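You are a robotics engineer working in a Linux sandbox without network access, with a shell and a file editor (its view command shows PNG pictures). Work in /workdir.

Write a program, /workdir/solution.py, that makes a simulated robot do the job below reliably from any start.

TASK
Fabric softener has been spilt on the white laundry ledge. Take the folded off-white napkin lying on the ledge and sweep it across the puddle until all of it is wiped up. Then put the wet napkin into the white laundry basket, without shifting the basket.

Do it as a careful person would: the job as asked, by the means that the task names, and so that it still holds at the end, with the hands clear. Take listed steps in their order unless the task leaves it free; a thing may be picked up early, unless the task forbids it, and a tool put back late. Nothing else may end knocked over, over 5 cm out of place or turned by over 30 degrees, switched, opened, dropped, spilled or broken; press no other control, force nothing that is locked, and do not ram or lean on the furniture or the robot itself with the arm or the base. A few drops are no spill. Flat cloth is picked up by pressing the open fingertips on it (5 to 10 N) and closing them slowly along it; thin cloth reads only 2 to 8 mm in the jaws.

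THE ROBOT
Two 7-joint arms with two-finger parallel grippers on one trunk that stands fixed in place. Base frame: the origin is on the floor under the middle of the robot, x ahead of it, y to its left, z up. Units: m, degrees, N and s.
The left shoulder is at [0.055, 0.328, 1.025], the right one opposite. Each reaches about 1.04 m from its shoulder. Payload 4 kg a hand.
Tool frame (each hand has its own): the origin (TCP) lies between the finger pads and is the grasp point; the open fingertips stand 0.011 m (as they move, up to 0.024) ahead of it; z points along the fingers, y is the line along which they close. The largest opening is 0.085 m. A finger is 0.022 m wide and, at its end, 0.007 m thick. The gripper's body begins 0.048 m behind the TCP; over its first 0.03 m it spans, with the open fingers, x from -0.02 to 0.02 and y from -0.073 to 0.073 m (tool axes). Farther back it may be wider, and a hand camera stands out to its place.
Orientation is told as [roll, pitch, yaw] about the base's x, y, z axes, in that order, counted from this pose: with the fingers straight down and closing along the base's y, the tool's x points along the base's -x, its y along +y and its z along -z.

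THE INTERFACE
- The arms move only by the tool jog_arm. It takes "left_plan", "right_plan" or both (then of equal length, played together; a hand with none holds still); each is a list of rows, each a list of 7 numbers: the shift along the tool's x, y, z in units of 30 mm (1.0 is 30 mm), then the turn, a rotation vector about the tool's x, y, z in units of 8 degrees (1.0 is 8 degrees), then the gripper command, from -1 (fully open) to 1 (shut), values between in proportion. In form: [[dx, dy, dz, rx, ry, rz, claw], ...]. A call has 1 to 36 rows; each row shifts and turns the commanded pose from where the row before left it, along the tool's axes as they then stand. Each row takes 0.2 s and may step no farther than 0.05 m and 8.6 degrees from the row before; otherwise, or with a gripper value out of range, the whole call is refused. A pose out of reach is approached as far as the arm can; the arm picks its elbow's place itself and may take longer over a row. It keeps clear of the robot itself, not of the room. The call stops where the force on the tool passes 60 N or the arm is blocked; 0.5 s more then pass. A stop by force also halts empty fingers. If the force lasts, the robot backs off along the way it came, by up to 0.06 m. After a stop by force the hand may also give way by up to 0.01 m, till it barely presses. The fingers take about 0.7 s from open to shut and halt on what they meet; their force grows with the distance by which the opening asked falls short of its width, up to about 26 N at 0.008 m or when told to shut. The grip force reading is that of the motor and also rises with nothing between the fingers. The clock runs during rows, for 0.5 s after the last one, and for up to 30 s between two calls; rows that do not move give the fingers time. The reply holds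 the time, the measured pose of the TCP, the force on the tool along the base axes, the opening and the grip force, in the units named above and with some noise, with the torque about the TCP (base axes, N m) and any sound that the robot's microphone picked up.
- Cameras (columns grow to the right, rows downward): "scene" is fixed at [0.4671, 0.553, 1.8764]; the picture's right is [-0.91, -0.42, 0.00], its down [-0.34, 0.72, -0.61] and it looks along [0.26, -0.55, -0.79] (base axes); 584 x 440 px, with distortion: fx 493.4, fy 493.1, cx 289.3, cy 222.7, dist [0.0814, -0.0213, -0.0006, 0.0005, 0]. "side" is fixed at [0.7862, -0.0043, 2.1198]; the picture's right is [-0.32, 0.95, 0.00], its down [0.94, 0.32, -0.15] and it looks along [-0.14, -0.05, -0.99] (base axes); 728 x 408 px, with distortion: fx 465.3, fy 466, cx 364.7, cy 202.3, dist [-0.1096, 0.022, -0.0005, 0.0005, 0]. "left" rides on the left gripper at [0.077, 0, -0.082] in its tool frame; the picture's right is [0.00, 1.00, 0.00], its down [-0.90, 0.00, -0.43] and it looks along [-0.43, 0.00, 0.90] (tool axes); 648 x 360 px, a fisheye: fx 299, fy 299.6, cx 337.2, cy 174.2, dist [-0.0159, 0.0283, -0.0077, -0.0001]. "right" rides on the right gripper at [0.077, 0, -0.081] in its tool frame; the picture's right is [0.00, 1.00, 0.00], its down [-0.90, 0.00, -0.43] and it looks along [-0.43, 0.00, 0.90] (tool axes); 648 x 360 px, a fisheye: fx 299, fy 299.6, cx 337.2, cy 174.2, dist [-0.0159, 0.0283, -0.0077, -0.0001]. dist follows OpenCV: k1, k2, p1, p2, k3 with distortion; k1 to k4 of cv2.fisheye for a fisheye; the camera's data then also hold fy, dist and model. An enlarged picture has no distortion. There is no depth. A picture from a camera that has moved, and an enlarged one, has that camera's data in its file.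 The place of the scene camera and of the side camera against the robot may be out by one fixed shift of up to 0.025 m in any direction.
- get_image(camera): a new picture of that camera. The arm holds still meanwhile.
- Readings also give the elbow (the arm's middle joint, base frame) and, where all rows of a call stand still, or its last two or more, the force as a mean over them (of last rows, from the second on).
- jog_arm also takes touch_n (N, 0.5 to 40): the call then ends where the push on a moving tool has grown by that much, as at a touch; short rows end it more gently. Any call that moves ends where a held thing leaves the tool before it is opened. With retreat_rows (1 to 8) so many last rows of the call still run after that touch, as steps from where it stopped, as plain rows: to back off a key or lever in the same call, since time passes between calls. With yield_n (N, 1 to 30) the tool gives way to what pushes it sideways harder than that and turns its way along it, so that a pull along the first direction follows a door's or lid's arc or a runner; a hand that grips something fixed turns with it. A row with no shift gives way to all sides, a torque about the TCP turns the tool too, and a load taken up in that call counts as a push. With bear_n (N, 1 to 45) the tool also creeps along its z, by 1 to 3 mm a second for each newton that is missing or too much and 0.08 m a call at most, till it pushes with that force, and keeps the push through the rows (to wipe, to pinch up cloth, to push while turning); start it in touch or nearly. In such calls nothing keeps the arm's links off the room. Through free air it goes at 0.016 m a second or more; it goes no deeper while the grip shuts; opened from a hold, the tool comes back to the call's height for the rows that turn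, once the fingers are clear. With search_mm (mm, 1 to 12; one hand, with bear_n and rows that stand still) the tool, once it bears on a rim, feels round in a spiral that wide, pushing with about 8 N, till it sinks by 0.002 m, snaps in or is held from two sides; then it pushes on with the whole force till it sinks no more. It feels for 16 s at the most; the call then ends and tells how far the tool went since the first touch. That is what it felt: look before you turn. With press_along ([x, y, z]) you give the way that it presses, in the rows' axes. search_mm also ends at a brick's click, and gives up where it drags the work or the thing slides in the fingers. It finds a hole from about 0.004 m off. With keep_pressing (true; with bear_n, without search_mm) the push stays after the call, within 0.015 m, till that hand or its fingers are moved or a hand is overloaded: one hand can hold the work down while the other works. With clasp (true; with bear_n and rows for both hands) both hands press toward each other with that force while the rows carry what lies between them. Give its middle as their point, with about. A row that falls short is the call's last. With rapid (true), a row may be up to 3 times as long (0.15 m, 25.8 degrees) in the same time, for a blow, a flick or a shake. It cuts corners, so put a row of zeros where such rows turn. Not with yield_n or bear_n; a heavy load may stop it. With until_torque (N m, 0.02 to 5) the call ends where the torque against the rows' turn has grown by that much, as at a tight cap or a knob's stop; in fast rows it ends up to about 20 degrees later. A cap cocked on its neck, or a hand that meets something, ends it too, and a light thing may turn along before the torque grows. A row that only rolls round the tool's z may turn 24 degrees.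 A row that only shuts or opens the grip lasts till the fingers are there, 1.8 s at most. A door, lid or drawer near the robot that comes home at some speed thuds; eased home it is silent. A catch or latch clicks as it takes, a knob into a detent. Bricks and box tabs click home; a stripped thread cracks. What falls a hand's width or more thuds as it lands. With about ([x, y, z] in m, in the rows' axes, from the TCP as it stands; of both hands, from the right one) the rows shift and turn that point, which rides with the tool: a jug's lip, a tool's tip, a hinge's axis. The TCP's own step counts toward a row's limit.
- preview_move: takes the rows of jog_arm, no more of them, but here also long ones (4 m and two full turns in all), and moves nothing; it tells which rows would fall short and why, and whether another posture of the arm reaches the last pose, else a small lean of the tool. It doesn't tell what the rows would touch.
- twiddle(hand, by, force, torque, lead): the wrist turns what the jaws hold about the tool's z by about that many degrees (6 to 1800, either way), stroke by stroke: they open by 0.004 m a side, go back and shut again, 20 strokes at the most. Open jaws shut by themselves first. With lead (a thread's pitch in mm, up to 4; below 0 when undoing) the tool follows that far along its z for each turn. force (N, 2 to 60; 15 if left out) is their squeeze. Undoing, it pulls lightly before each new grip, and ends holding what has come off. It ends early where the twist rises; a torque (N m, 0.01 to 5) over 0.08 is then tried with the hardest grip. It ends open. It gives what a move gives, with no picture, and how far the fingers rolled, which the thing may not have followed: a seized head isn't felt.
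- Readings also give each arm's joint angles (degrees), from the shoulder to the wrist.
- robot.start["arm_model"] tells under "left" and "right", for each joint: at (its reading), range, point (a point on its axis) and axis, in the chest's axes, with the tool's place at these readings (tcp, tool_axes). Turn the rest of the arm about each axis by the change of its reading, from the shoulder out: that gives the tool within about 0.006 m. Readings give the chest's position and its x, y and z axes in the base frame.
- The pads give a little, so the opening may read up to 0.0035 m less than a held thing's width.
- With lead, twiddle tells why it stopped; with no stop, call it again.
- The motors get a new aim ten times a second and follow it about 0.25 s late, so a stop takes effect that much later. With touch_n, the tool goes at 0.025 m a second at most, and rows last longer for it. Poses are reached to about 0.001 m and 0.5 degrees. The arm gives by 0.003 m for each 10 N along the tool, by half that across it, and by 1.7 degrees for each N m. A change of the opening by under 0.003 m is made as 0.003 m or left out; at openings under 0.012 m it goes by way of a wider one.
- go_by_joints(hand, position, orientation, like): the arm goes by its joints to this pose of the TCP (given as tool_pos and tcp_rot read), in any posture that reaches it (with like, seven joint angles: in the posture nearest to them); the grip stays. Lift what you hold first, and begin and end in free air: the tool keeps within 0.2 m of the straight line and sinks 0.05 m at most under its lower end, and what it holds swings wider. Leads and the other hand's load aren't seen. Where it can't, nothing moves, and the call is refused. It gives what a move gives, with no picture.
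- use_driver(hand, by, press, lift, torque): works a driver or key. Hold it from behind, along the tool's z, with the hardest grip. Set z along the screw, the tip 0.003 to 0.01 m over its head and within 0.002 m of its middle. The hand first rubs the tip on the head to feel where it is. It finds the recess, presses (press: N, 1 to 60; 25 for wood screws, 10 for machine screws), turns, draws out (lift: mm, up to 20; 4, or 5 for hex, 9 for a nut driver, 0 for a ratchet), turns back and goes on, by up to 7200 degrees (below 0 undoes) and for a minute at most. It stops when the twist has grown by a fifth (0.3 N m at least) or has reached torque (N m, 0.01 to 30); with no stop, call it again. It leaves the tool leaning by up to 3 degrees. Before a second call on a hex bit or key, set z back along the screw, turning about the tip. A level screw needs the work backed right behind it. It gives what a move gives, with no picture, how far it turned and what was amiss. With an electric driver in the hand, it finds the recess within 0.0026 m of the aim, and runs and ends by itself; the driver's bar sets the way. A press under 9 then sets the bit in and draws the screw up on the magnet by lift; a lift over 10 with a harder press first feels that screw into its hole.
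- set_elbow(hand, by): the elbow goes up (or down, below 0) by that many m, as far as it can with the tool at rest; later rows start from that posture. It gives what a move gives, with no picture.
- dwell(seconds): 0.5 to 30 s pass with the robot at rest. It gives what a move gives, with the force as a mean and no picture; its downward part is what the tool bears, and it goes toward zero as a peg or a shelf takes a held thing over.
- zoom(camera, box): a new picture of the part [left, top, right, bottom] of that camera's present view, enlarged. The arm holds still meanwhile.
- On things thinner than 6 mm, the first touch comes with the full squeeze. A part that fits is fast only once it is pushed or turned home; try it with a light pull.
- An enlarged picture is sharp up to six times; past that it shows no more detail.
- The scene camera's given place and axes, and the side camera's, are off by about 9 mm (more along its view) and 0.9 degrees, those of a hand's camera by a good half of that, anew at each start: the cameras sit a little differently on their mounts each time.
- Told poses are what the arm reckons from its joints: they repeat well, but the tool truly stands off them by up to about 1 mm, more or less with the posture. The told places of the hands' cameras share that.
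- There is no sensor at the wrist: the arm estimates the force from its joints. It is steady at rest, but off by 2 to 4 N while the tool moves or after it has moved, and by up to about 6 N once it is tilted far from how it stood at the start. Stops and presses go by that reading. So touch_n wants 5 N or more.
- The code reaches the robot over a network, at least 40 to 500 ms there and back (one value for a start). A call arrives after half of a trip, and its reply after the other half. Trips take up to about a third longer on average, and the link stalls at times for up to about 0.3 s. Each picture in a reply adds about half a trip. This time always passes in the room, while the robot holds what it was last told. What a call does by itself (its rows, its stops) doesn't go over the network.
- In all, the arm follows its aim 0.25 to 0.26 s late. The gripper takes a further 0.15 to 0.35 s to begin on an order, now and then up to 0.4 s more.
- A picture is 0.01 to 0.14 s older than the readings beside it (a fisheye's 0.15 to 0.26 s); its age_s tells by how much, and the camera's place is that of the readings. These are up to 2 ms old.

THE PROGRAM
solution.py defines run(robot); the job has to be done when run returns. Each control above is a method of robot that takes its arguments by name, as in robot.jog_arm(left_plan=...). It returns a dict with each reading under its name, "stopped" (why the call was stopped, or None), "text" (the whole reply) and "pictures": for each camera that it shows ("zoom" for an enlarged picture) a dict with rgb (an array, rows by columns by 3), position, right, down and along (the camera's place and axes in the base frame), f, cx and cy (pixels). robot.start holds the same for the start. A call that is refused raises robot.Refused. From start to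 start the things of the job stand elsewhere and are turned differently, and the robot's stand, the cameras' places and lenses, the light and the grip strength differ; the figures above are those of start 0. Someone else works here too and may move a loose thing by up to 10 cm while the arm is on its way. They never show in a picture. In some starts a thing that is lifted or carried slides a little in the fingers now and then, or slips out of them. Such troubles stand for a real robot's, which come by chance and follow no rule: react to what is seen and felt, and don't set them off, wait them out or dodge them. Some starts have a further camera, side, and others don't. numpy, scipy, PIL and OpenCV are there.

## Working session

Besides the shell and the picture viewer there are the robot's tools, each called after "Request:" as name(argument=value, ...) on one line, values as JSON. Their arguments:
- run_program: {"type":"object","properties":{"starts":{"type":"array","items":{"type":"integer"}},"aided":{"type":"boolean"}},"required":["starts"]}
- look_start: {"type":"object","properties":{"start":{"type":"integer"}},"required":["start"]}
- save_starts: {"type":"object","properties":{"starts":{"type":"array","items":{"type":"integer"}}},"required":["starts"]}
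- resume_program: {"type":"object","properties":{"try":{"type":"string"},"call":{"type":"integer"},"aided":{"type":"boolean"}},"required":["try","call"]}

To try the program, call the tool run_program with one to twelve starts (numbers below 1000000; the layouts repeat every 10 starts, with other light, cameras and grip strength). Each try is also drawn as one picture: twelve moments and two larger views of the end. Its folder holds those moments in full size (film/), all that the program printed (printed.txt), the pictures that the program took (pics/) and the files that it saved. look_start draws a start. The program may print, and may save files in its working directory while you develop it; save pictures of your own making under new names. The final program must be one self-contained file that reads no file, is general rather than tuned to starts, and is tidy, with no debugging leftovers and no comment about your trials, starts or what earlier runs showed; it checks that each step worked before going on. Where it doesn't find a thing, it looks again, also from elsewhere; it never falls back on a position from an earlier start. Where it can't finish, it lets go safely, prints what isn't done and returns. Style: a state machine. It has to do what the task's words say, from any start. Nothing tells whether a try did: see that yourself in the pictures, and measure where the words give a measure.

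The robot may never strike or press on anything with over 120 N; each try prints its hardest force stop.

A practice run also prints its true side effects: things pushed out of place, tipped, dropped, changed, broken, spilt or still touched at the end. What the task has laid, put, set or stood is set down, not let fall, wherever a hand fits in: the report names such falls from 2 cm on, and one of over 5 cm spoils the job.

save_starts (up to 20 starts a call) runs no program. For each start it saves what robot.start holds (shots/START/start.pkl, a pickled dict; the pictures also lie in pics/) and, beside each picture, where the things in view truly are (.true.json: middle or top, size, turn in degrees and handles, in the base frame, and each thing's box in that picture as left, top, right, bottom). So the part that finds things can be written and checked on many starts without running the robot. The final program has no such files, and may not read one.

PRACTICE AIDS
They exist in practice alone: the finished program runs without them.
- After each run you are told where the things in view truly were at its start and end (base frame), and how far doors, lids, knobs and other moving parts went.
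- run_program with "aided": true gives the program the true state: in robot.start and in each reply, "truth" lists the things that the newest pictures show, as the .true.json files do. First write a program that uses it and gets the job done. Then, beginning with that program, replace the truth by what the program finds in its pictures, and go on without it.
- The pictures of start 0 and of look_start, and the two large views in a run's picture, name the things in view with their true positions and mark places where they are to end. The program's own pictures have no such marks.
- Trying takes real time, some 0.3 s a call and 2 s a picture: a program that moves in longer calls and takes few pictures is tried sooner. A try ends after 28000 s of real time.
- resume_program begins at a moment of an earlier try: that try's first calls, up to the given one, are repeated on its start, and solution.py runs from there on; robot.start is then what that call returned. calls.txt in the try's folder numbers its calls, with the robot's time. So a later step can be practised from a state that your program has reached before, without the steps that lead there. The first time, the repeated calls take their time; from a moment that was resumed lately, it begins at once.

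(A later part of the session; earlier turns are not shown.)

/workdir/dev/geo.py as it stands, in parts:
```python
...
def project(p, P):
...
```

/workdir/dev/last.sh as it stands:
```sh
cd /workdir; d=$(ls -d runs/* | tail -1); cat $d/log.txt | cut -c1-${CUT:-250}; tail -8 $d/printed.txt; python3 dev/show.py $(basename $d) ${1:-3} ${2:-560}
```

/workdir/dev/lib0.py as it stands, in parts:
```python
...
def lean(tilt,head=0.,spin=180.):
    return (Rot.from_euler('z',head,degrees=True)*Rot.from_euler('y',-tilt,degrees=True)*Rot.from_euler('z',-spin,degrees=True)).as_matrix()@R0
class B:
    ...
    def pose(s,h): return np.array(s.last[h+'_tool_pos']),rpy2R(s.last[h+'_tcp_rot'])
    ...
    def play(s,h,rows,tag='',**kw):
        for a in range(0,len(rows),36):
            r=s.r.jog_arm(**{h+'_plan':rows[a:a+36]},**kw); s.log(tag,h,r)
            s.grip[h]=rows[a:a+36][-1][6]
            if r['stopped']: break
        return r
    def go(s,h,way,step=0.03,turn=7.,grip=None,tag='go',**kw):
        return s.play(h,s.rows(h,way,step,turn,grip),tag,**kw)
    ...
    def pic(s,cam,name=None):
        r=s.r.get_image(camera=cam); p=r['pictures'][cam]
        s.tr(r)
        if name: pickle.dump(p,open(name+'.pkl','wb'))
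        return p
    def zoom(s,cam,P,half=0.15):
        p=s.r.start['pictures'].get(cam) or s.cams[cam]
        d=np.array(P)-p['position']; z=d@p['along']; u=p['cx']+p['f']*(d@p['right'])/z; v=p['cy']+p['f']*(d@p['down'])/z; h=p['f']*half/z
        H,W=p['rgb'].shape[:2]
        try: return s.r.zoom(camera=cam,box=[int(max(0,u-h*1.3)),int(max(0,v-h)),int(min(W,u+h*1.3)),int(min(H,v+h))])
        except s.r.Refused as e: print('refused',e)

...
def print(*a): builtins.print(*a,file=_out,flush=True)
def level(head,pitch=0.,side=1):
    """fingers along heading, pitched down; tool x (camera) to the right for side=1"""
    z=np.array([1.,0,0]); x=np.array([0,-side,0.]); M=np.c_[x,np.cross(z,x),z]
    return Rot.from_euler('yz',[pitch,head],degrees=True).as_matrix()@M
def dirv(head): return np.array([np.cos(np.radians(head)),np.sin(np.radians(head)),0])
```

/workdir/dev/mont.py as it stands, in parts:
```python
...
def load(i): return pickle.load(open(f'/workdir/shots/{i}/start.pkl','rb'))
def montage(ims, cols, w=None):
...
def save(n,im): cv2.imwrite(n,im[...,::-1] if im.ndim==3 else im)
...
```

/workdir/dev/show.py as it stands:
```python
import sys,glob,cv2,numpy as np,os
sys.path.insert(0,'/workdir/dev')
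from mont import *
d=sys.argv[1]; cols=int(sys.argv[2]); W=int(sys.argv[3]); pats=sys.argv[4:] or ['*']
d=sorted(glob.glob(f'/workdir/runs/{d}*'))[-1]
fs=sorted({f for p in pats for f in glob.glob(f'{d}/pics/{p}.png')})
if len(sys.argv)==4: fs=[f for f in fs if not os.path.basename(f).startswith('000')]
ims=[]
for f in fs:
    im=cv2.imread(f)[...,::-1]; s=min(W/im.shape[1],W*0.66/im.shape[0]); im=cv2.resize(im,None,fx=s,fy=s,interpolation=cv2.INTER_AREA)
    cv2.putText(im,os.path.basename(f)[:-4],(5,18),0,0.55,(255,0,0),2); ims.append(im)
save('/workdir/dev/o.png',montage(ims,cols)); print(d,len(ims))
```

```bash
bash /workdir/dev/last.sh 3 500
```

```text
go t 5.0 [0.6599, -0.3299, 1.1296] [0.0, 25.0, -180.0] F [-0.7, 0.6, -0.7] w 0.0852 0.0 q [152.5, -24.9, 139.1, 70.7, 20.9, 65.4, -11.8] T [-0.2, -0.02, -0.19] STOP 
     napkin [0.726, -0.221, 0.907] -101.0 0 [0.9, 0.914]
{'name': 'folded napkin', 'centre': [0.726, -0.221, 0.907], 'size': [0.164, 0.164, 0.014], 'yaw': -101.0, 'tilt': 0, 'foot_top_z': [0.9, 0.914]}
{'name': 'white laundry basket', 'top': [0.835, 0.185, 0.937], 'size': [0.32, 0.18], 'yaw': -90.0}
{'name': 'washer program button', 'centre': [0.489, 0.331, 0.888], 'handles': [[0.489, 0.331, 0.89]], 'moves': 'slides', 'axis': [0.24, 0.0, -0.97], 'now': -0.0, 'shut_open': [0.0, 0.003]}
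{'name': 'washer water level button', 'centre': [0.489, 0.276, 0.888], 'handles': [[0.489, 0.276, 0.89]], 'moves': 'slides', 'axis': [0.24, 0.0, -0.97], 'now': -0.0, 'shut_open': [0.0, 0.003]}
{'name': 'dosing cup', 'centre': [0.96, -0.275, 1.216], 'size': [0.054, 0.053, 0.045], 'yaw': -90.0, 'tilt': 0, 'foot_top_z': [1.193, 1.239]}
{'name': 'powder pail lid', 'centre': [1.0, -0.322, 1.189], 'size': [0.212, 0.196, 0.008], 'yaw': -87.0, 'tilt': 0, 'foot_top_z': [1.185, 1.193]}
{'name': 'lid', 'centre': [0.965, -0.172, 1.184], 'size': [0.042, 0.042, 0.045], 'yaw': -10.0, 'tilt': 0, 'foot_top_z': [1.161, 1.206]}
{'name': 'laundry powder pail', 'centre': [1.0, -0.33, 1.042], 'size': [0.222, 0.19, 0.285], 'yaw': -87.0, 'tilt': 0, 'foot_top_z': [0.9, 1.185]}
{'name': 'fabric softener bottle', 'centre': [0.965, -0.172, 1.051], 'size': [0.1, 0.062, 0.303], 'yaw': -10.0, 'tilt': 0, 'foot_top_z': [0.9, 1.203]}
{'name': 'washer start button', 'centre': [0.489, 0.09, 0.888], 'handles': [[0.489, 0.09, 0.89]], 'moves': 'slides', 'axis': [0.24, 0.0, -0.97], 'now': -0.0, 'shut_open': [0.0, 0.003]}
{'name': 'dryer timer dial', 'centre': [0.728, -0.471, 1.486], 'handles': [[0.721, -0.471, 1.486]], 'moves': 'turns', 'axis': [1.0, 0.0, 0.0], 'pivot': [0.737, -0.471, 1.486], 'now': 0.0, 'shut_open': [0.0, 240.0]}
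{'name': 'lint wand', 'centre': [0.904, -0.302, 1.435], 'size': [0.023, 0.011, 0.222], 'yaw': -90.0, 'tilt': 0, 'foot_top_z': [1.324, 1.546]}
{'name': 'washer power button', 'centre': [0.489, 0.035, 0.888], 'handles': [[0.489, 0.035, 0.89]], 'moves': 'slides', 'axis': [0.24, 0.0, -0.97], 'now': -0.0, 'shut_open': [0.0, 0.003]}
{'name': 'dryer heat dial', 'centre': [0.728, -0.548, 1.486], 'handles': [[0.721, -0.548, 1.486]], 'moves': 'turns', 'axis': [1.0, 0.0, 0.0], 'pivot': [0.737, -0.548, 1.486], 'now': 0.0, 'shut_open': [-50.0, 50.0]}
go t 7.4 [0.7262, -0.2204, 0.9511] [0.1, 25.1, -179.8] F [0.3, 0.3, -0.4] w 0.0852 0.1 q [167.5, -43.1, 139.0, 77.0, 44.9, 49.4, -38.6] T [-0.15, 0.01, -0.13] STOP 
touch t 9.7 [0.7257, -0.2211, 0.9276] [0.1, 25.2, -179.8] F [-1.2, -1.0, 0.5] w 0.0852 0.5 q [166.3, -45.3, 136.9, 79.2, 49.8, 47.6, -42.5] T [0.02, -0.16, -0.17] STOP stopped in row 8 (right hand): the force on the tool changed by as much as was ask
     napkin [0.726, -0.221, 0.907] -102.0 0 [0.9, 0.914]
drag t 11.7 [0.7228, -0.2489, 0.9245] [-8.9, 23.9, 158.4] F [3.5, 2.6, 7.1] w 0.084 0.1 q [164.5, -43.5, 140.3, 81.6, 46.5, 44.1, -58.7] T [-0.36, 0.26, -0.11] STOP 
     napkin [0.716, -0.226, 0.906] -105.0 0 [0.899, 0.913]
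go t 12.7 [0.7205, -0.2497, 0.9307] [-9.2, 23.6, 158.3] F [1.3, 1.1, 0.4] w 0.0861 0.1 q [163.7, -43.1, 139.2, 81.4, 45.8, 45.0, -58.0] T [-0.12, 0.08, -0.3] STOP 
     napkin [0.714, -0.232, 0.906] -105.0 0 [0.899, 0.913]
go t 14.9 [0.6606, -0.3312, 1.1294] [-0.2, 24.6, 179.7] F [-0.5, -0.2, -0.2] w 0.0852 0.1 q [144.3, -30.3, 120.0, 70.2, 34.2, 69.9, -20.5] T [-0.05, 0.33, -0.05] STOP 
     napkin [0.714, -0.232, 0.907] -105.0 0 [0.9, 0.914]
corner [ 0.61354105 -0.29        0.907     ] 30.0
go t 16.9 [0.5498, -0.4191, 1.0502] [0.4, 44.9, -154.8] F [-0.6, 0.9, -2.0] w 0.0852 0.1 q [87.5, -39.8, 86.9, 113.6, 28.6, 30.1, 18.4] T [0.05, -0.12, -0.47] STOP 
go t 20.6 [0.5577, -0.3225, 0.907] [90.1, 0.2, -60.1] F [-3.4, 1.3, -2.1] w 0.0852 0.0 q [120.6, -71.9, 152.8, 136.1, 69.1, -72.0, 121.3] T [0.36, -0.41, -0.8] STOP 
go t 24.8 [0.6286, -0.2818, 0.9076] [89.9, -0.1, -60.0] F [-4.2, 1.6, -2.7] w 0.0852 0.1 q [130.7, -71.5, 146.5, 128.4, 57.2, -69.1, 119.3] T [0.46, -0.29, -0.95] STOP 
grasp t 30.4 [0.6283, -0.282, 0.9071] [89.8, -0.1, -60.0] F [-4.4, 1.6, -2.3] w 0.0105 23.8 q [130.7, -71.5, 146.5, 128.4, 57.2, -69.1, 119.3] T [0.42, -0.26, -0.94] STOP 
     napkin [0.714, -0.232, 0.906] -105.0 1 [0.898, 0.915]
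go t 32.4 [0.6283, -0.2819, 0.9474] [89.9, -0.2, -59.6] F [-3.5, 1.4, -3.9] w 0.0105 24.3 q [129.6, -65.0, 144.0, 130.3, 55.5, -66.9, 115.5] T [0.32, -0.21, -0.75] STOP 
     napkin [0.713, -0.231, 0.947] -105.0 0 [0.939, 0.955]
     napkin [0.714, -0.232, 0.947] -105.0 0 [0.939, 0.955]
/workdir/runs/005_start10 11
```

View /workdir/dev/o.png

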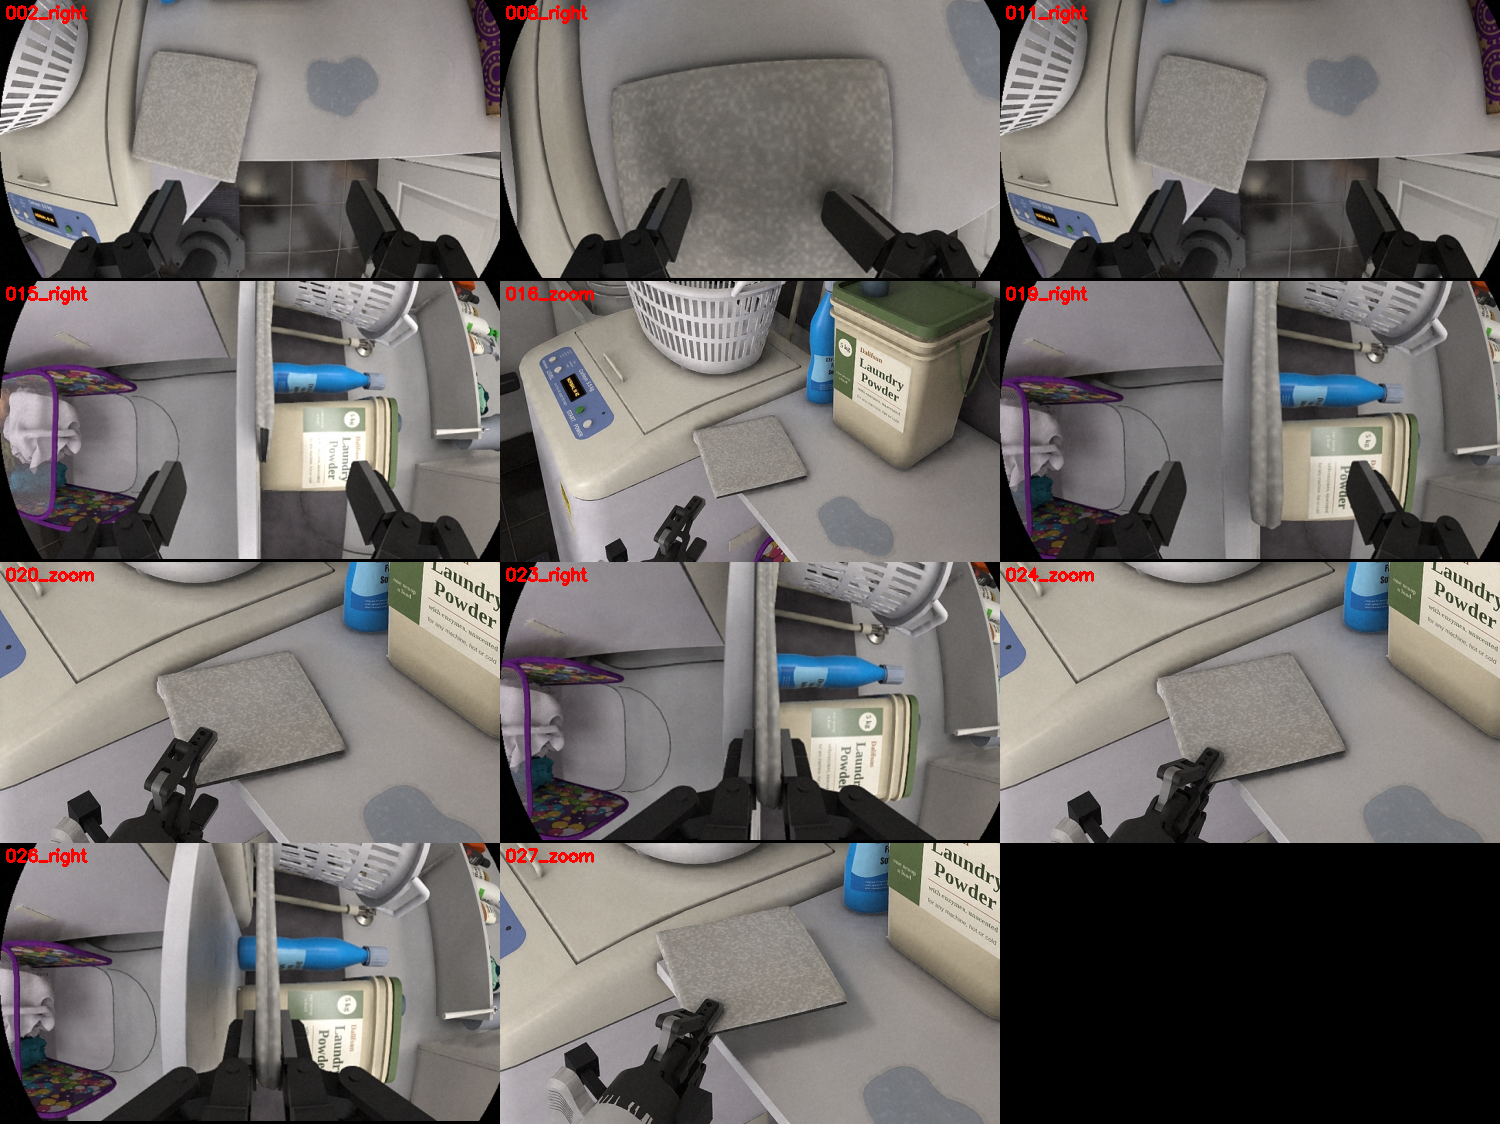

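```bash
cd /workdir; cat > dev/e5.py <<'E'
def run(robot):
    b=B(robot); h='right'
    s0=dict(scene=None)
    pud=np.array([0.775,-0.44,0.9])
    def z(cam,box): robot.zoom(camera=cam,box=box)
    def snap(): z('side',[340,290,560,408]); z('scene',[260,100,390,230])
    x=0.630
    b.go(h,[([x,-0.34,0.93],level(22,0,-1))],step=0.015)
    b.go(h,[([x,-0.34,0.9065],level(22,0.5,-1))],step=0.005)
    b.go(h,[([x,-0.45,0.9065],level(15,0.5,-1))],step=0.008); snap()
    b.go(h,[([x,-0.66,0.9065],level(10,0.5,-1))],step=0.008); snap(); b.pic('right')
    b.go(h,[([x,-0.45,0.9065],level(15,0.5,-1)),([x,-0.32,0.9065],level(22,0.5,-1))],step=0.01); snap()
    b.go(h,[([x,-0.45,0.9065],level(15,0.5,-1)),([x,-0.66,0.9065],level(10,0.5,-1))],step=0.01); snap()
    b.go(h,[([x,-0.45,0.9065],level(15,0.5,-1)),([x,-0.32,0.9065],level(22,0.5,-1))],step=0.01); snap()
E
cat dev/lib0.py dev/e5.py > solution.py
```

```text
(no output)
```

Request:
resume_program(try="005_start10", call=22, aided=true)

```text
start 10: the program ran to its end; ended at 70 s after 18 calls; force stops 0; side effects: folded napkin is still touched; picture: runs/006_start10/film.png
truly, at the start (base frame, m): folded napkin middle [0.726, -0.221, 0.907], turned -101.0 degrees; white laundry basket top [0.835, 0.185, 0.937], turned -90.0 degrees; washer program button middle [0.489, 0.331, 0.888], slid to -0.0 (shut 0.0, open 0.003); washer water level button middle [0.489, 0.276, 0.888], slid to -0.0 (shut 0.0, open 0.003); washer start button middle [0.489, 0.09, 0.888], slid to -0.0 (shut 0.0, open 0.003); washer power button middle [0.489, 0.035, 0.888], slid to -0.0 (shut 0.0, open 0.003)
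truly, at the end (base frame, m): folded napkin middle [0.724, -0.313, 0.905], turned -117.0 degrees; white laundry basket top [0.835, 0.185, 0.937], turned -90.0 degrees; washer program button middle [0.489, 0.331, 0.888], slid to -0.0 (shut 0.0, open 0.003); washer water level button middle [0.489, 0.276, 0.888], slid to -0.0 (shut 0.0, open 0.003); washer start button middle [0.489, 0.09, 0.888], slid to -0.0 (shut 0.0, open 0.003); laundry powder pail middle [1.0, -0.33, 1.042], turned -87.0 degrees; fabric softener bottle middle [0.965, -0.172, 1.051], turned -10.0 degrees; washer power button middle [0.489, 0.035, 0.888], slid to -0.0 (shut 0.0, open 0.003)
truly, parts that move: washer program button slides from 0 (shut) to 3 (open) mm: -0 at the start, -0 to -0 on the way, -0 at the end; washer water level button slides from 0 (shut) to 3 (open) mm: -0 at the start, -0 to -0 on the way, -0 at the end; washer start button slides from 0 (shut) to 3 (open) mm: -0 at the start, -0 to -0 on the way, -0 at the end; washer power button slides from 0 (shut) to 3 (open) mm: -0 at the start, -0 to -0 on the way, -0 at the end; dryer timer dial turns from 0 (shut) to 240 (open) degrees: 0 at the start, 0 to 0 on the way, 0 at the end; dryer heat dial turns from -50 (shut) to 50 (open) degrees: 0 at the start, 0 to 0 on the way, 0 at the end; washing machine lid turns from 0 (shut) to 100 (open) degrees: -0 at the start, -0 to -0 on the way, -0 at the end; right switch on the ledge power point turns from -10 (shut) to 10 (open) degrees: -10 at the start, -10 to -10 on the way, -10 at the end
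```

```bash
bash /workdir/dev/last.sh 4 450
```

```text
go t 34.4 [0.6292, -0.3398, 0.9297] [90.2, 0.1, -68.1] F [-2.4, 1.6, -4.0] w 0.0105 24.3 q [126.7, -67.8, 147.0, 131.4, 52.7, -72.7, 119.1] T [0.36, -0.24, -0.97] STOP 
     napkin [0.721, -0.302, 0.93] -113.0 0 [0.923, 0.937]
go t 36.0 [0.63, -0.34, 0.9108] [90.1, -0.1, -68.1] F [-4.7, 1.1, 3.8] w 0.0105 24.2 q [126.9, -70.9, 147.7, 130.1, 53.8, -73.1, 120.9] T [0.51, -0.44, -0.71] STOP 
     napkin [0.722, -0.302, 0.911] -113.0 0 [0.903, 0.918]
go t 39.4 [0.6297, -0.4479, 0.9051] [89.6, 0.1, -74.3] F [-5.7, 4.2, -0.1] w 0.0105 24.3 q [117.2, -69.0, 150.7, 124.7, 60.4, -69.7, 111.7] T [0.42, -0.63, -0.58] STOP 
     napkin [0.725, -0.42, 0.905] -119.0 0 [0.898, 0.912]
go t 45.8 [0.6281, -0.6615, 0.905] [89.4, 0.1, -80.2] F [-1.2, 3.8, -0.1] w 0.0105 23.8 q [102.3, -69.2, 150.5, 100.7, 81.2, -60.1, 82.7] T [0.26, -0.48, -0.63] STOP 
     napkin [0.725, -0.644, 0.905] -125.0 0 [0.898, 0.912]
go t 54.0 [0.6294, -0.3225, 0.9053] [89.2, 0.0, -68.8] F [-11.5, -5.5, -0.6] w 0.0105 24.0 q [127.9, -73.4, 144.7, 131.8, 49.3, -73.1, 126.5] T [0.45, -0.68, -0.8] STOP 
     napkin [0.722, -0.286, 0.905] -114.0 0 [0.898, 0.912]
go t 61.8 [0.6303, -0.6498, 0.9052] [89.4, 0.2, -78.3] F [-19.0, 11.5, -0.4] w 0.0105 23.9 q [102.4, -69.5, 149.7, 100.5, 83.2, -59.5, 81.7] T [0.3, -0.18, -0.61] STOP 
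     napkin [0.727, -0.629, 0.905] -123.0 0 [0.898, 0.912]
go t 69.4 [0.6294, -0.3444, 0.9054] [88.8, -0.2, -72.0] F [-39.8, -24.6, 3.1] w 0.0105 24.7 q [126.6, -73.1, 144.7, 132.4, 47.3, -74.3, 127.4] T [0.28, -0.5, -1.34] STOP 
     napkin [0.724, -0.313, 0.905] -117.0 0 [0.898, 0.912]
/workdir/runs/006_start10 12
```

View /workdir/dev/o.png

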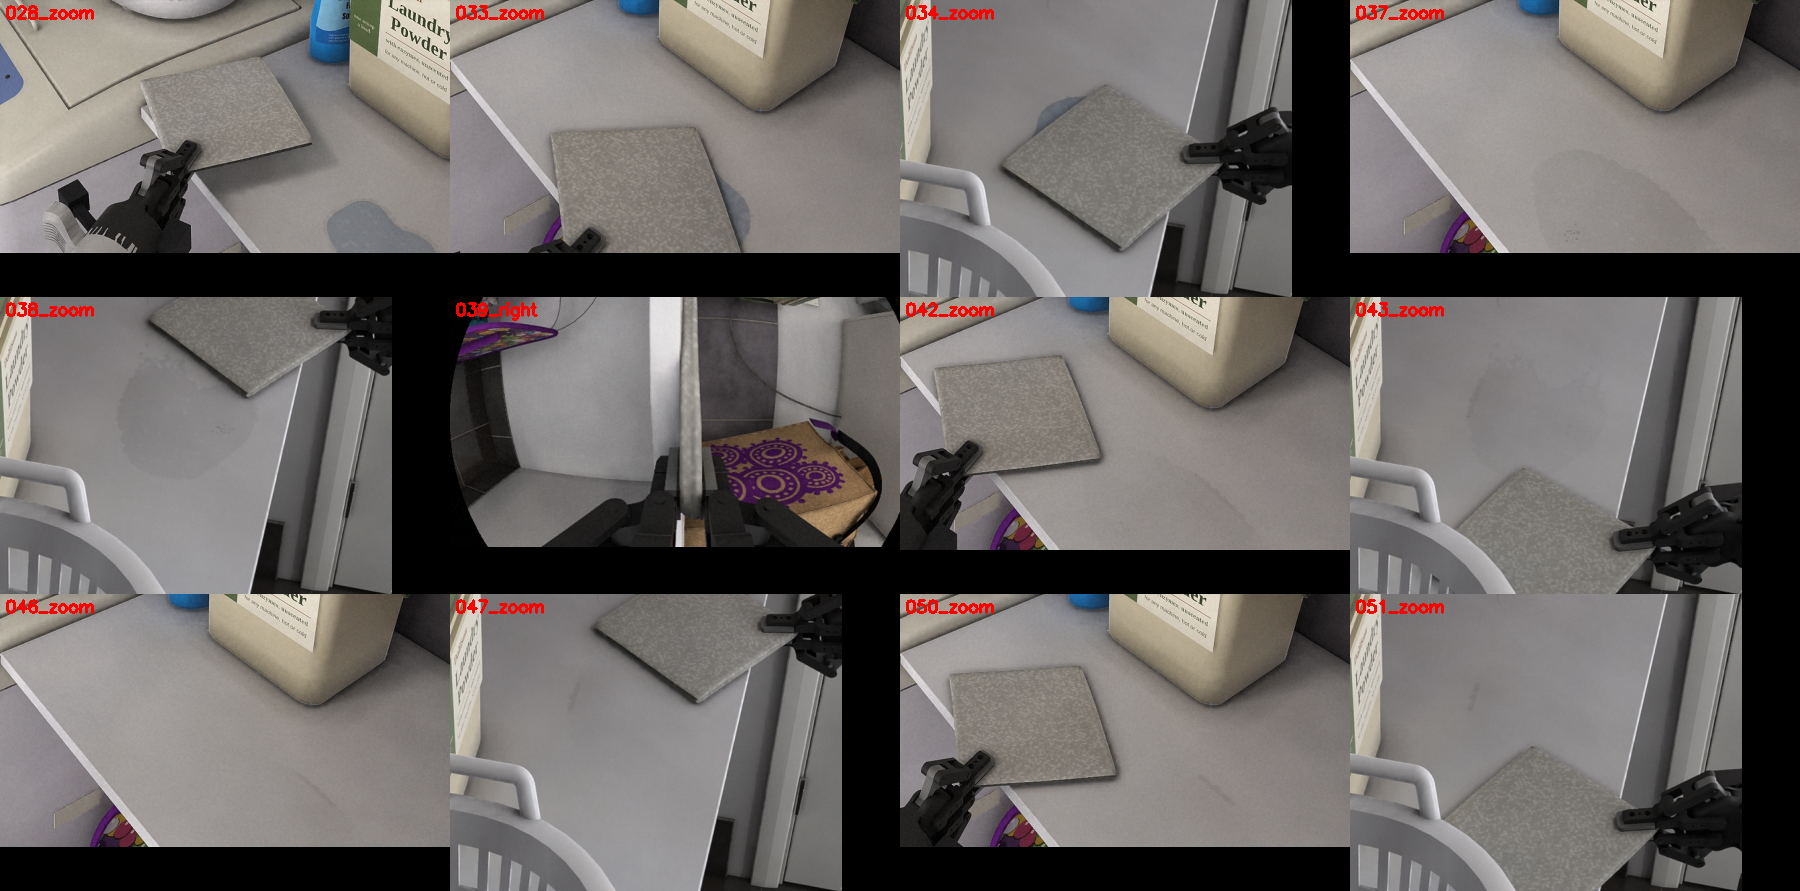

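```bash
cd /workdir/dev; cat > hand.py <<'E'
import numpy as np, itertools
from scipy.spatial.transform import Rotation as Rot
R0=np.diag([-1.,1,-1])
def rpy2R(r): return Rot.from_euler('xyz',r,degrees=True).as_matrix()@R0
def boxes(w):
    tip=0.024-0.013*(w/0.085)**2.5; h=w/2
    return [((-.011,.011),(h,h+.014),(tip-.045,tip)),((-.011,.011),(-h-.014,-h),(tip-.045,tip)),
            ((-.02,.02),(-.064-.009*w/.085,.064+.009*w/.085),(-.085,-.045)),
            ((-.038,.038),(-.043,.043),(-.15,-.07)),
            ((.055,.105),(-.018,.018),(-.115,-.068)),
            ((.03,.082),(-.046,.046),(-.165,-.135)),
            ((-.072,-.03),(-.02,.02),(-.115,-.07))]
def corners(b): return np.array(list(itertools.product(*b)))
EDG=[(i,j) for i in range(8) for j in range(i) if bin(i^j).count('1')==1]
E
python3 -c "
from hand import *; from geo import *
import json
ims=[]
for f,p,r,w in [('003_start10/pics/035_zoom',[0.6861,-0.221,0.9352],[0,.2,169],0),('003_start10/pics/017_zoom',[0.7256,-0.2215,0.9324],[0,0,-108.5],0.055),('005_start10/pics/027_zoom',[0.6283,-0.2819,0.9474],[89.9,-.2,-59.6],0.012),('002_start10/pics/008_zoom',[0.7255,-0.2213,0.9265],[0,20,180],0.085)]:
    c={k:np.array(v) if isinstance(v,list) else v for k,v in json.load(open('../runs/'+f+'.json')).items()}
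    im=cv2.imread('../runs/'+f+'.png')[...,::-1].copy(); R=rpy2R(r)
    for b in boxes(w):
        uv=project(c,corners(b)@R.T+p).astype(int)
        for i,j in EDG: cv2.line(im,tuple(map(int,uv[i])),tuple(map(int,uv[j])),(255,0,0))
    ims.append(im); print(im.shape,c)
save('o.png',montage(ims,2))
"
```

```text
(409, 728, 3) {'position': array([ 0.3068, -0.8284,  1.552 ]), 'right': array([ 0.8572, -0.5149,  0.    ]), 'down': array([-0.2058, -0.3426, -0.9167]), 'along': array([ 0.472 ,  0.7858, -0.3997]), 'f': 1219.6, 'cx': 301.4, 'cy': -191.5, 'age_s': 0.047}
(409, 728, 3) {'position': array([ 0.3068, -0.8284,  1.552 ]), 'right': array([ 0.8572, -0.5149,  0.    ]), 'down': array([-0.2058, -0.3426, -0.9167]), 'along': array([ 0.472 ,  0.7858, -0.3997]), 'f': 1219.6, 'cx': 301.4, 'cy': -191.5, 'age_s': 0.02}
(409, 728, 3) {'position': array([ 0.3068, -0.8284,  1.552 ]), 'right': array([ 0.8572, -0.5149,  0.    ]), 'down': array([-0.2058, -0.3426, -0.9167]), 'along': array([ 0.472 ,  0.7858, -0.3997]), 'f': 1187.1, 'cx': 307.8, 'cy': -195.8, 'age_s': 0.048}
(409, 728, 3) {'position': array([ 0.3068, -0.8284,  1.552 ]), 'right': array([ 0.8572, -0.5149,  0.    ]), 'down': array([-0.2058, -0.3426, -0.9167]), 'along': array([ 0.472 ,  0.7858, -0.3997]), 'f': 1219.6, 'cx': 301.4, 'cy': -191.5, 'age_s': 0.017}
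```

View /workdir/dev/o.png

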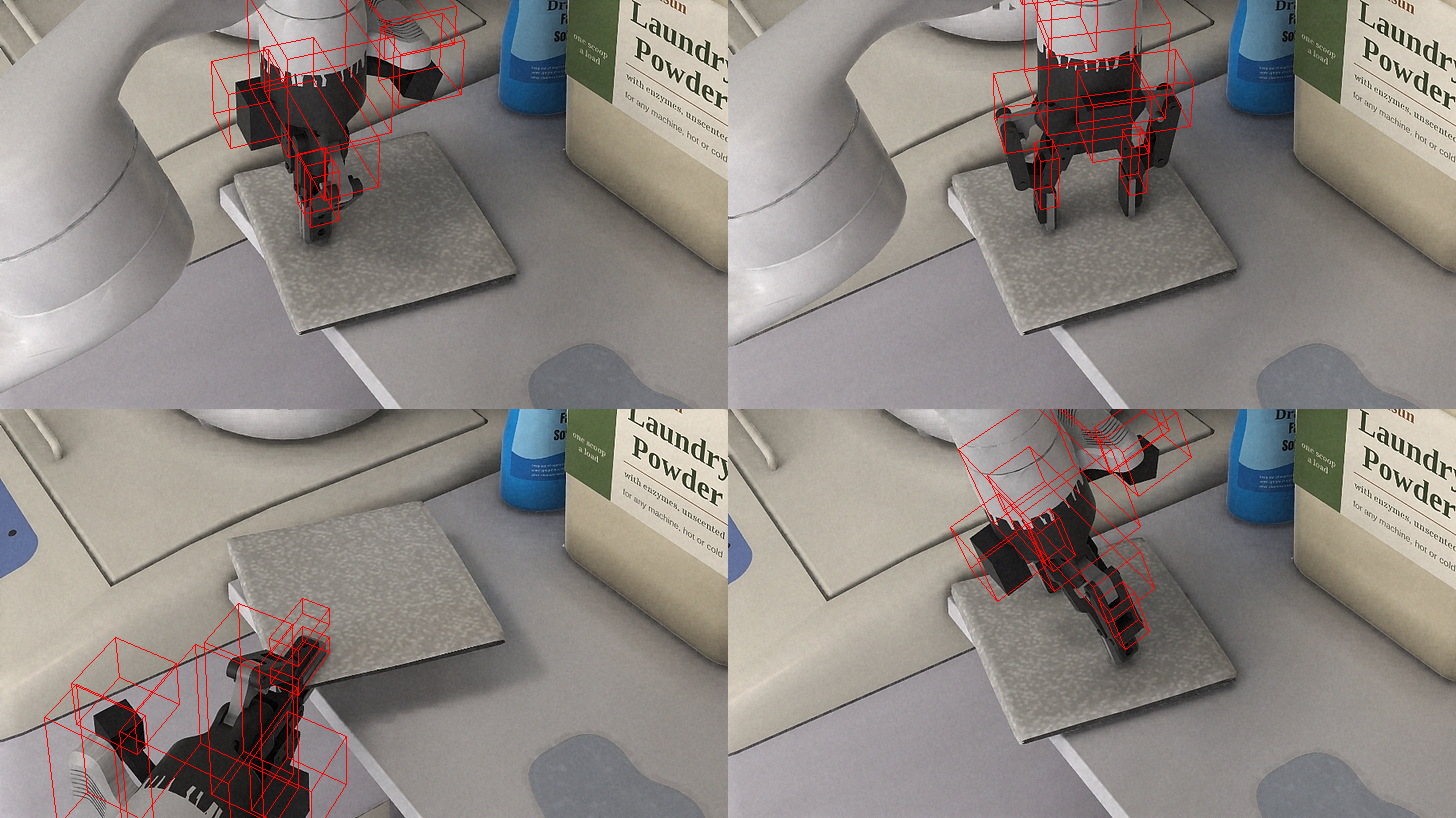

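```bash
cd /workdir/dev; cat > plan.py <<'E'
import numpy as np, itertools
from hand import *
from scipy.spatial import cKDTree
def level(head,pitch=0.,side=1):
    z=np.array([1.,0,0]); x=np.array([0,-side,0.]); M=np.c_[x,np.cross(z,x),z]
    return Rot.from_euler('yz',[pitch,head],degrees=True).as_matrix()@M
def boxpts(b,s=0.012):
    g=[np.linspace(l,h,max(2,int((h-l)/s)+2)) for l,h in b]
    P=np.array(list(itertools.product(*g))); on=np.zeros(len(P),bool)
    for k in range(3): on|=np.isclose(P[:,k],b[k][0])|np.isclose(P[:,k],b[k][1])
    return P[on]
def handpts(w):
    B=boxes(w); B.pop(3)
    P=[boxpts(b) for b in B]
    a=np.linspace(0,2*np.pi,20,endpoint=False)
    for z in np.arange(-0.08,-0.35,-0.012):
        r=0.04 if z>-0.14 else 0.046 if z>-0.22 else 0.055
        P.append(np.c_[r*np.cos(a),r*np.sin(a),z+0*a])
    return np.vstack(P)
def wall():
    t=np.linspace(0,2*np.pi,300); P=[]
    c,s=np.cos(t),np.sin(t); n=2.5
    u=np.sign(c)*abs(c)**(2/n); v=np.sign(s)*abs(s)**(2/n)
    for f in np.linspace(0,1,50): P.append(np.c_[(0.12+0.035*f)*u,(0.2+0.05*f)*v,0.937+0.233*f+0*u])
    for e in (0.008,0.016,0.024): P.append(np.c_[(0.155+e)*u,(0.25+e)*v,1.17+0*u])
    for sg in (1,-1): P.append(boxpts(((-.06,.06),(sg*.28-.02,sg*.28+.02),(1.17,1.21)),0.006))
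    return np.vstack(P)
W=cKDTree(wall())
def clear(P):
    return W.query(P)[0].min()
if __name__=='__main__':
  H=handpts(0.014); Ho=handpts(0.06); SH=np.array([0.055,0.328,1.025])
  for c in ([0.885,0.135,0],[0.885,0.285,0],[0.835,0.185,0]):
    c=np.array(c)
    for side in (1,-1):
      for pitch in (45,50,55,60,65,70):
        best=None
        for hd in (0,-15,-30,-45,-60):
          R=level(hd,pitch,side); f=np.array([np.cos(np.radians(hd)),np.sin(np.radians(hd)),0]); l=np.array([-f[1],f[0],0])
          for cx in np.arange(-0.04,0.041,0.01):
            for cy in np.arange(-0.12,0.081,0.02):
              e=np.array([cx,cy,0.942])+0.082*f; p=e-R[:,2]*0.152
              if np.linalg.norm(p+c-R[:,2]*0.3095-SH)>0.722: continue
              sl=clear(np.array([e+0.082*l,e-0.082*l]))
              q=np.abs(np.array([e+0.082*l,e-0.082*l])[:,:2])/[0.12,0.2]
              if ((q**2.5).sum(1)>1).any(): continue
              k=clear(Ho@R.T+p); m=min(k,sl+0.01)
              if best is None or m>best[0]: best=(round(m,3),round(k,3),round(sl,3),hd,round(cx,2),round(cy,2))
        print(c,side,pitch,best and [float(x) for x in best])
E
python3 plan.py
```

```text
[0.885 0.135 0.   ] 1 45 [0.002, 0.002, 0.008, -15.0, 0.01, 0.0]
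[0.885 0.135 0.   ] 1 50 [0.007, 0.007, 0.013, 0.0, 0.02, 0.0]
[0.885 0.135 0.   ] 1 55 [0.012, 0.015, 0.002, 0.0, 0.0, 0.08]
[0.885 0.135 0.   ] 1 60 None
[0.885 0.135 0.   ] 1 65 None
[0.885 0.135 0.   ] 1 70 None
[0.885 0.135 0.   ] -1 45 [0.002, 0.002, 0.005, -45.0, 0.0, 0.02]
[0.885 0.135 0.   ] -1 50 [0.007, 0.007, 0.013, 0.0, 0.02, 0.0]
[0.885 0.135 0.   ] -1 55 [0.012, 0.012, 0.025, -15.0, -0.01, 0.02]
[0.885 0.135 0.   ] -1 60 None
[0.885 0.135 0.   ] -1 65 None
[0.885 0.135 0.   ] -1 70 None
[0.885 0.285 0.   ] 1 45 [0.002, 0.002, 0.008, -15.0, 0.01, 0.0]
[0.885 0.285 0.   ] 1 50 [0.013, 0.015, 0.003, 0.0, 0.03, 0.0]
[0.885 0.285 0.   ] 1 55 [0.026, 0.026, 0.019, 0.0, 0.01, 0.02]
[0.885 0.285 0.   ] 1 60 [0.009, 0.009, 0.066, 0.0, -0.04, 0.02]
[0.885 0.285 0.   ] 1 65 None
[0.885 0.285 0.   ] 1 70 None
[0.885 0.285 0.   ] -1 45 [0.002, 0.002, 0.005, -45.0, 0.0, 0.02]
[0.885 0.285 0.   ] -1 50 [0.013, 0.015, 0.003, 0.0, 0.03, 0.0]
[0.885 0.285 0.   ] -1 55 [0.024, 0.024, 0.023, 0.0, 0.01, 0.0]
[0.885 0.285 0.   ] -1 60 [0.009, 0.009, 0.066, 0.0, -0.04, -0.02]
[0.885 0.285 0.   ] -1 65 None
[0.885 0.285 0.   ] -1 70 None
[0.835 0.185 0.   ] 1 45 [0.002, 0.002, 0.008, -15.0, 0.01, 0.0]
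[0.835 0.185 0.   ] 1 50 [0.013, 0.015, 0.003, 0.0, 0.03, 0.0]
[0.835 0.185 0.   ] 1 55 [0.026, 0.026, 0.019, 0.0, 0.01, 0.02]
[0.835 0.185 0.   ] 1 60 [0.042, 0.042, 0.033, 0.0, 0.0, 0.0]
[0.835 0.185 0.   ] 1 65 [0.026, 0.026, 0.066, 0.0, -0.04, 0.02]
[0.835 0.185 0.   ] 1 70 None
[0.835 0.185 0.   ] -1 45 [0.012, 0.013, 0.002, -60.0, 0.0, -0.06]
[0.835 0.185 0.   ] -1 50 [0.024, 0.024, 0.017, -60.0, -0.01, -0.02]
[0.835 0.185 0.   ] -1 55 [0.026, 0.026, 0.019, 0.0, 0.01, -0.02]
[0.835 0.185 0.   ] -1 60 [0.042, 0.042, 0.033, 0.0, 0.0, 0.0]
[0.835 0.185 0.   ] -1 65 [0.026, 0.026, 0.066, 0.0, -0.04, 0.02]
[0.835 0.185 0.   ] -1 70 None
```

```bash
cd /workdir; cat > dev/e6.py <<'E'
def run(robot):
    b=B(robot); h='left'
    def z(cam,box): robot.zoom(camera=cam,box=box)
    def snap(): z('side',[220,100,460,380]); z('scene',[20,170,340,440])
    b.go('right',[([0.66,-0.33,1.13],lean(25))]); b.pic('right','look2')
    n=np.array(b.nap['centre']); hd=(b.nap['yaw']+45)%90-45
    b.go('right',[([0.45,-0.65,1.15],lean(15))])
    g=n-dirv(hd)*0.070; H=level(hd,0,-1)
    b.go(h,[([0.45,0.2,1.15],lean(0,0,90)),([0.52,-0.1,1.1],level(-30,40,-1))],turn=8.5)
    b.go(h,[(g-dirv(hd)*0.08+[0,0,0.1],level(hd,10,-1)),(g-dirv(hd)*0.08,H)]); b.pic('left'); robot.get_image(camera='side')
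    b.go(h,[(g,H)],step=0.01,touch_n=6); 
    b.play(h,[[0,0,0,0,0,0,float(g)] for g in np.linspace(-1,1,5)]+[[0,0,0,0,0,0,1]]*3,'grasp'); b.pic('left'); 
    p,R=b.pose(h)
    b.go(h,[(p+[0,0,0.04],None)],step=0.01); robot.get_image(camera='side')
    b.go(h,[([0.62,-0.26,1.26],level(-25,0,-1))]); b.pic('left');robot.get_image(camera='side')
    b.go(h,[([0.70,0.185,1.32],level(-15,25,-1))]); b.pic('left');robot.get_image(camera='side')
    R=level(0,60,-1); e=np.array([0.835+0.082,0.185,0.942]); p=e-R[:,2]*0.152
    b.go(h,[(p-R[:,2]*0.15+[0,0,0.03],R)]); b.pic('left');robot.get_image(camera='side')
    b.go(h,[(p+[0,0,0.03],R)],step=0.015); b.pic('left');snap()
    b.go(h,[(p+[0,0,-0.02],R)],step=0.003,touch_n=5); b.pic('left');snap()
E
cat dev/lib0.py dev/e6.py > solution.py
```

```text
(no output)
```

Request:
resume_program(try="004_start10", call=19, aided=true)

```text
start 10: the program ran to its end; ended at 84 s after 29 calls; force stops 0; side effects: folded napkin is still touched; picture: runs/007_start10/film.png
truly, at the start (base frame, m): folded napkin middle [0.726, -0.221, 0.907], turned -101.0 degrees; white laundry basket top [0.835, 0.185, 0.937], turned -90.0 degrees; washer program button middle [0.489, 0.331, 0.888], slid to -0.0 (shut 0.0, open 0.003); washer water level button middle [0.489, 0.276, 0.888], slid to -0.0 (shut 0.0, open 0.003); washer start button middle [0.489, 0.09, 0.888], slid to -0.0 (shut 0.0, open 0.003); washer power button middle [0.489, 0.035, 0.888], slid to -0.0 (shut 0.0, open 0.003)
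truly, at the end (base frame, m): folded napkin middle [0.878, 0.186, 1.009], turned -90.0 degrees; white laundry basket top [0.835, 0.185, 0.937], turned -90.0 degrees; laundry basket middle [0.835, 0.185, 1.065], turned -90.0 degrees; washing machine lid middle [0.771, 0.168, 0.911], turned to -0.0 degrees (shut 0.0, open 100.0); hot inlet hose middle [1.093, 0.115, 0.948]; hot washing machine tap middle [1.078, 0.147, 1.255], turned to 180.0 degrees (shut 0.0, open 180.0); cold inlet hose middle [1.093, 0.017, 0.947]; cold washing machine tap middle [1.078, -0.011, 1.255], turned to 180.0 degrees (shut 0.0, open 180.0); fabric softener bottle middle [0.965, -0.172, 1.051], turned -10.0 degrees; lid middle [0.965, -0.172, 1.184], turned -10.0 degrees; washer start button middle [0.489, 0.09, 0.888], slid to -0.0 (shut 0.0, open 0.003); washer power button middle [0.489, 0.035, 0.888], slid to -0.0 (shut 0.0, open 0.003); folded jute bag middle [0.814, -0.871, 1.114], turned -90.0 degrees; dryer heat dial middle [0.728, -0.548, 1.486], turned to 0.0 degrees (shut -50.0, open 50.0)
truly, parts that move: washer program button slides from 0 (shut) to 3 (open) mm: -0 at the start, -0 to -0 on the way, -0 at the end; washer water level button slides from 0 (shut) to 3 (open) mm: -0 at the start, -0 to -0 on the way, -0 at the end; washer start button slides from 0 (shut) to 3 (open) mm: -0 at the start, -0 to -0 on the way, -0 at the end; washer power button slides from 0 (shut) to 3 (open) mm: -0 at the start, -0 to -0 on the way, -0 at the end; dryer timer dial turns from 0 (shut) to 240 (open) degrees: 0 at the start, 0 to 0 on the way, 0 at the end; dryer heat dial turns from -50 (shut) to 50 (open) degrees: 0 at the start, 0 to 0 on the way, 0 at the end; washing machine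 lid turns from 0 (shut) to 100 (open) degrees: -0 at the start, -0 to -0 on the way, -0 at the end; hot washing machine tap turns from 0 (shut) to 180 (open) degrees: 180 at the start, 180 to 180 on the way, 180 at the end
```

```bash
bash /workdir/dev/last.sh 4 450
```

```text
go t 36.5 [0.6596, -0.3299, 1.1296] [-0.1, 25.0, 179.8] F [-0.2, -1.4, -0.1] w 0.0852 0.1 q [141.0, -33.5, 110.4, 71.1, 41.6, 72.3, -25.2] T [0.09, 0.12, 0.05] STOP 
     napkin [0.702, -0.277, 0.907] -104.0 0 [0.9, 0.914]
go t 39.9 [0.451, -0.6507, 1.1508] [-0.4, 15.0, -179.9] F [-0.2, 1.0, -0.9] w 0.0852 0.0 q [91.2, -36.8, 94.4, 68.1, 33.8, 90.5, 15.2] T [-0.14, -0.05, -0.16] STOP 
go t 44.9 [0.5198, -0.1009, 1.1005] [49.8, 0.1, -119.9] F [2.3, 1.7, 0.5] w 0.0852 0.0 q [-94.1, -23.1, -126.5, 96.9, -24.1, 20.3, -84.4] T [0.17, 0.47, -0.23] STOP 
go t 46.1 [0.536, -0.1593, 1.0611] [62.9, 0.9, -113.1] F [2.7, 3.7, 0.6] w 0.0852 0.1 q [-86.0, -39.5, -120.8, 99.4, -32.2, 0.5, -94.4] T [0.15, 0.49, -0.66] STOP 
     ["left hand out of reach, approached as far as the arm can: row 3 (row 3: the arm would meet the robot's body; short by 0.013 m and 3.0 degrees)"]
go t 56.2 [0.6331, -0.2599, 0.9063] [89.6, 0.3, -104.1] F [2.9, 5.7, 2.4] w 0.0852 0.2 q [-95.8, -82.1, -126.8, 72.0, -81.5, -31.8, -78.6] T [0.66, 0.7, -1.01] STOP 
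grasp t 64.5 [0.6301, -0.2617, 0.9059] [89.8, 0.0, -104.1] F [-4.0, 5.8, 2.3] w 0.0105 24.9 q [-95.5, -82.2, -127.0, 71.9, -82.1, -32.1, -78.4] T [0.66, 0.77, -0.9] STOP 
     napkin [0.702, -0.277, 0.906] -104.0 0 [0.898, 0.913]
go t 66.2 [0.6328, -0.2602, 0.946] [89.8, 0.0, -104.1] F [2.0, 5.3, 2.4] w 0.0105 25.0 q [-95.3, -77.9, -126.3, 73.6, -80.5, -30.4, -76.7] T [0.66, 0.88, -1.1] STOP 
     napkin [0.704, -0.276, 0.946] -104.0 0 [0.939, 0.953]
go t 69.2 [0.6193, -0.2615, 1.2594] [89.9, 0.1, -114.8] F [1.3, 3.8, -0.7] w 0.0105 25.1 q [-92.8, -48.3, -115.2, 73.4, -56.6, -6.7, -76.3] T [0.51, 0.41, -0.73] STOP 
     napkin [0.687, -0.29, 1.259] -115.0 0 [1.252, 1.267]
     napkin [0.687, -0.289, 1.26] -115.0 0 [1.253, 1.267]
go t 73.5 [0.7016, 0.1839, 1.3213] [65.1, 0.1, -105.1] F [1.0, 2.7, 0.9] w 0.0105 25.2 q [-133.1, -13.1, -128.7, 78.2, -41.0, 33.4, -55.6] T [0.34, 0.62, -0.51] STOP 
     napkin [0.766, 0.169, 1.29] -105.0 25 [1.249, 1.331]
     napkin [0.767, 0.169, 1.29] -105.0 25 [1.249, 1.331]
go t 76.1 [0.7636, 0.1855, 1.2346] [31.4, -0.3, -90.6] F [0.9, 2.3, 1.4] w 0.0105 24.8 q [-164.4, -47.2, -128.1, 6.8, -43.5, 97.2, -96.6] T [-0.13, 0.52, -0.24] STOP 
     ['left hand out of reach, approached as far as the arm can: row 6 (row 6: joint 4 at its end (1 is at the shoulder); short by 0.003 m and 1.0 degrees)']
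     napkin [0.802, 0.187, 1.172] -91.0 59 [1.098, 1.246]
go t 79.3 [0.8406, 0.1861, 1.1049] [29.9, 0.3, -90.2] F [1.5, 0.1, 2.3] w 0.0105 24.4 q [-164.3, -57.8, -126.3, 11.5, -46.0, 85.2, -94.7] T [0.22, 0.59, -0.04] STOP 
     napkin [0.877, 0.189, 1.041] -90.0 60 [0.966, 1.116]
go t 83.2 [0.8411, 0.1839, 1.0724] [30.3, -0.2, -89.8] F [0.8, 0.4, 1.1] w 0.0099 24.8 q [-158.3, -56.3, -124.6, 26.4, -46.1, 76.3, -89.5] T [0.17, 0.26, -0.13] STOP stopped in row 14 (left hand): the force on the tool changed by as much as was asked
     napkin [0.878, 0.186, 1.009] -90.0 60 [0.935, 1.084]
     napkin [0.878, 0.187, 1.009] -90.0 60 [0.935, 1.084]
/workdir/runs/007_start10 18
```

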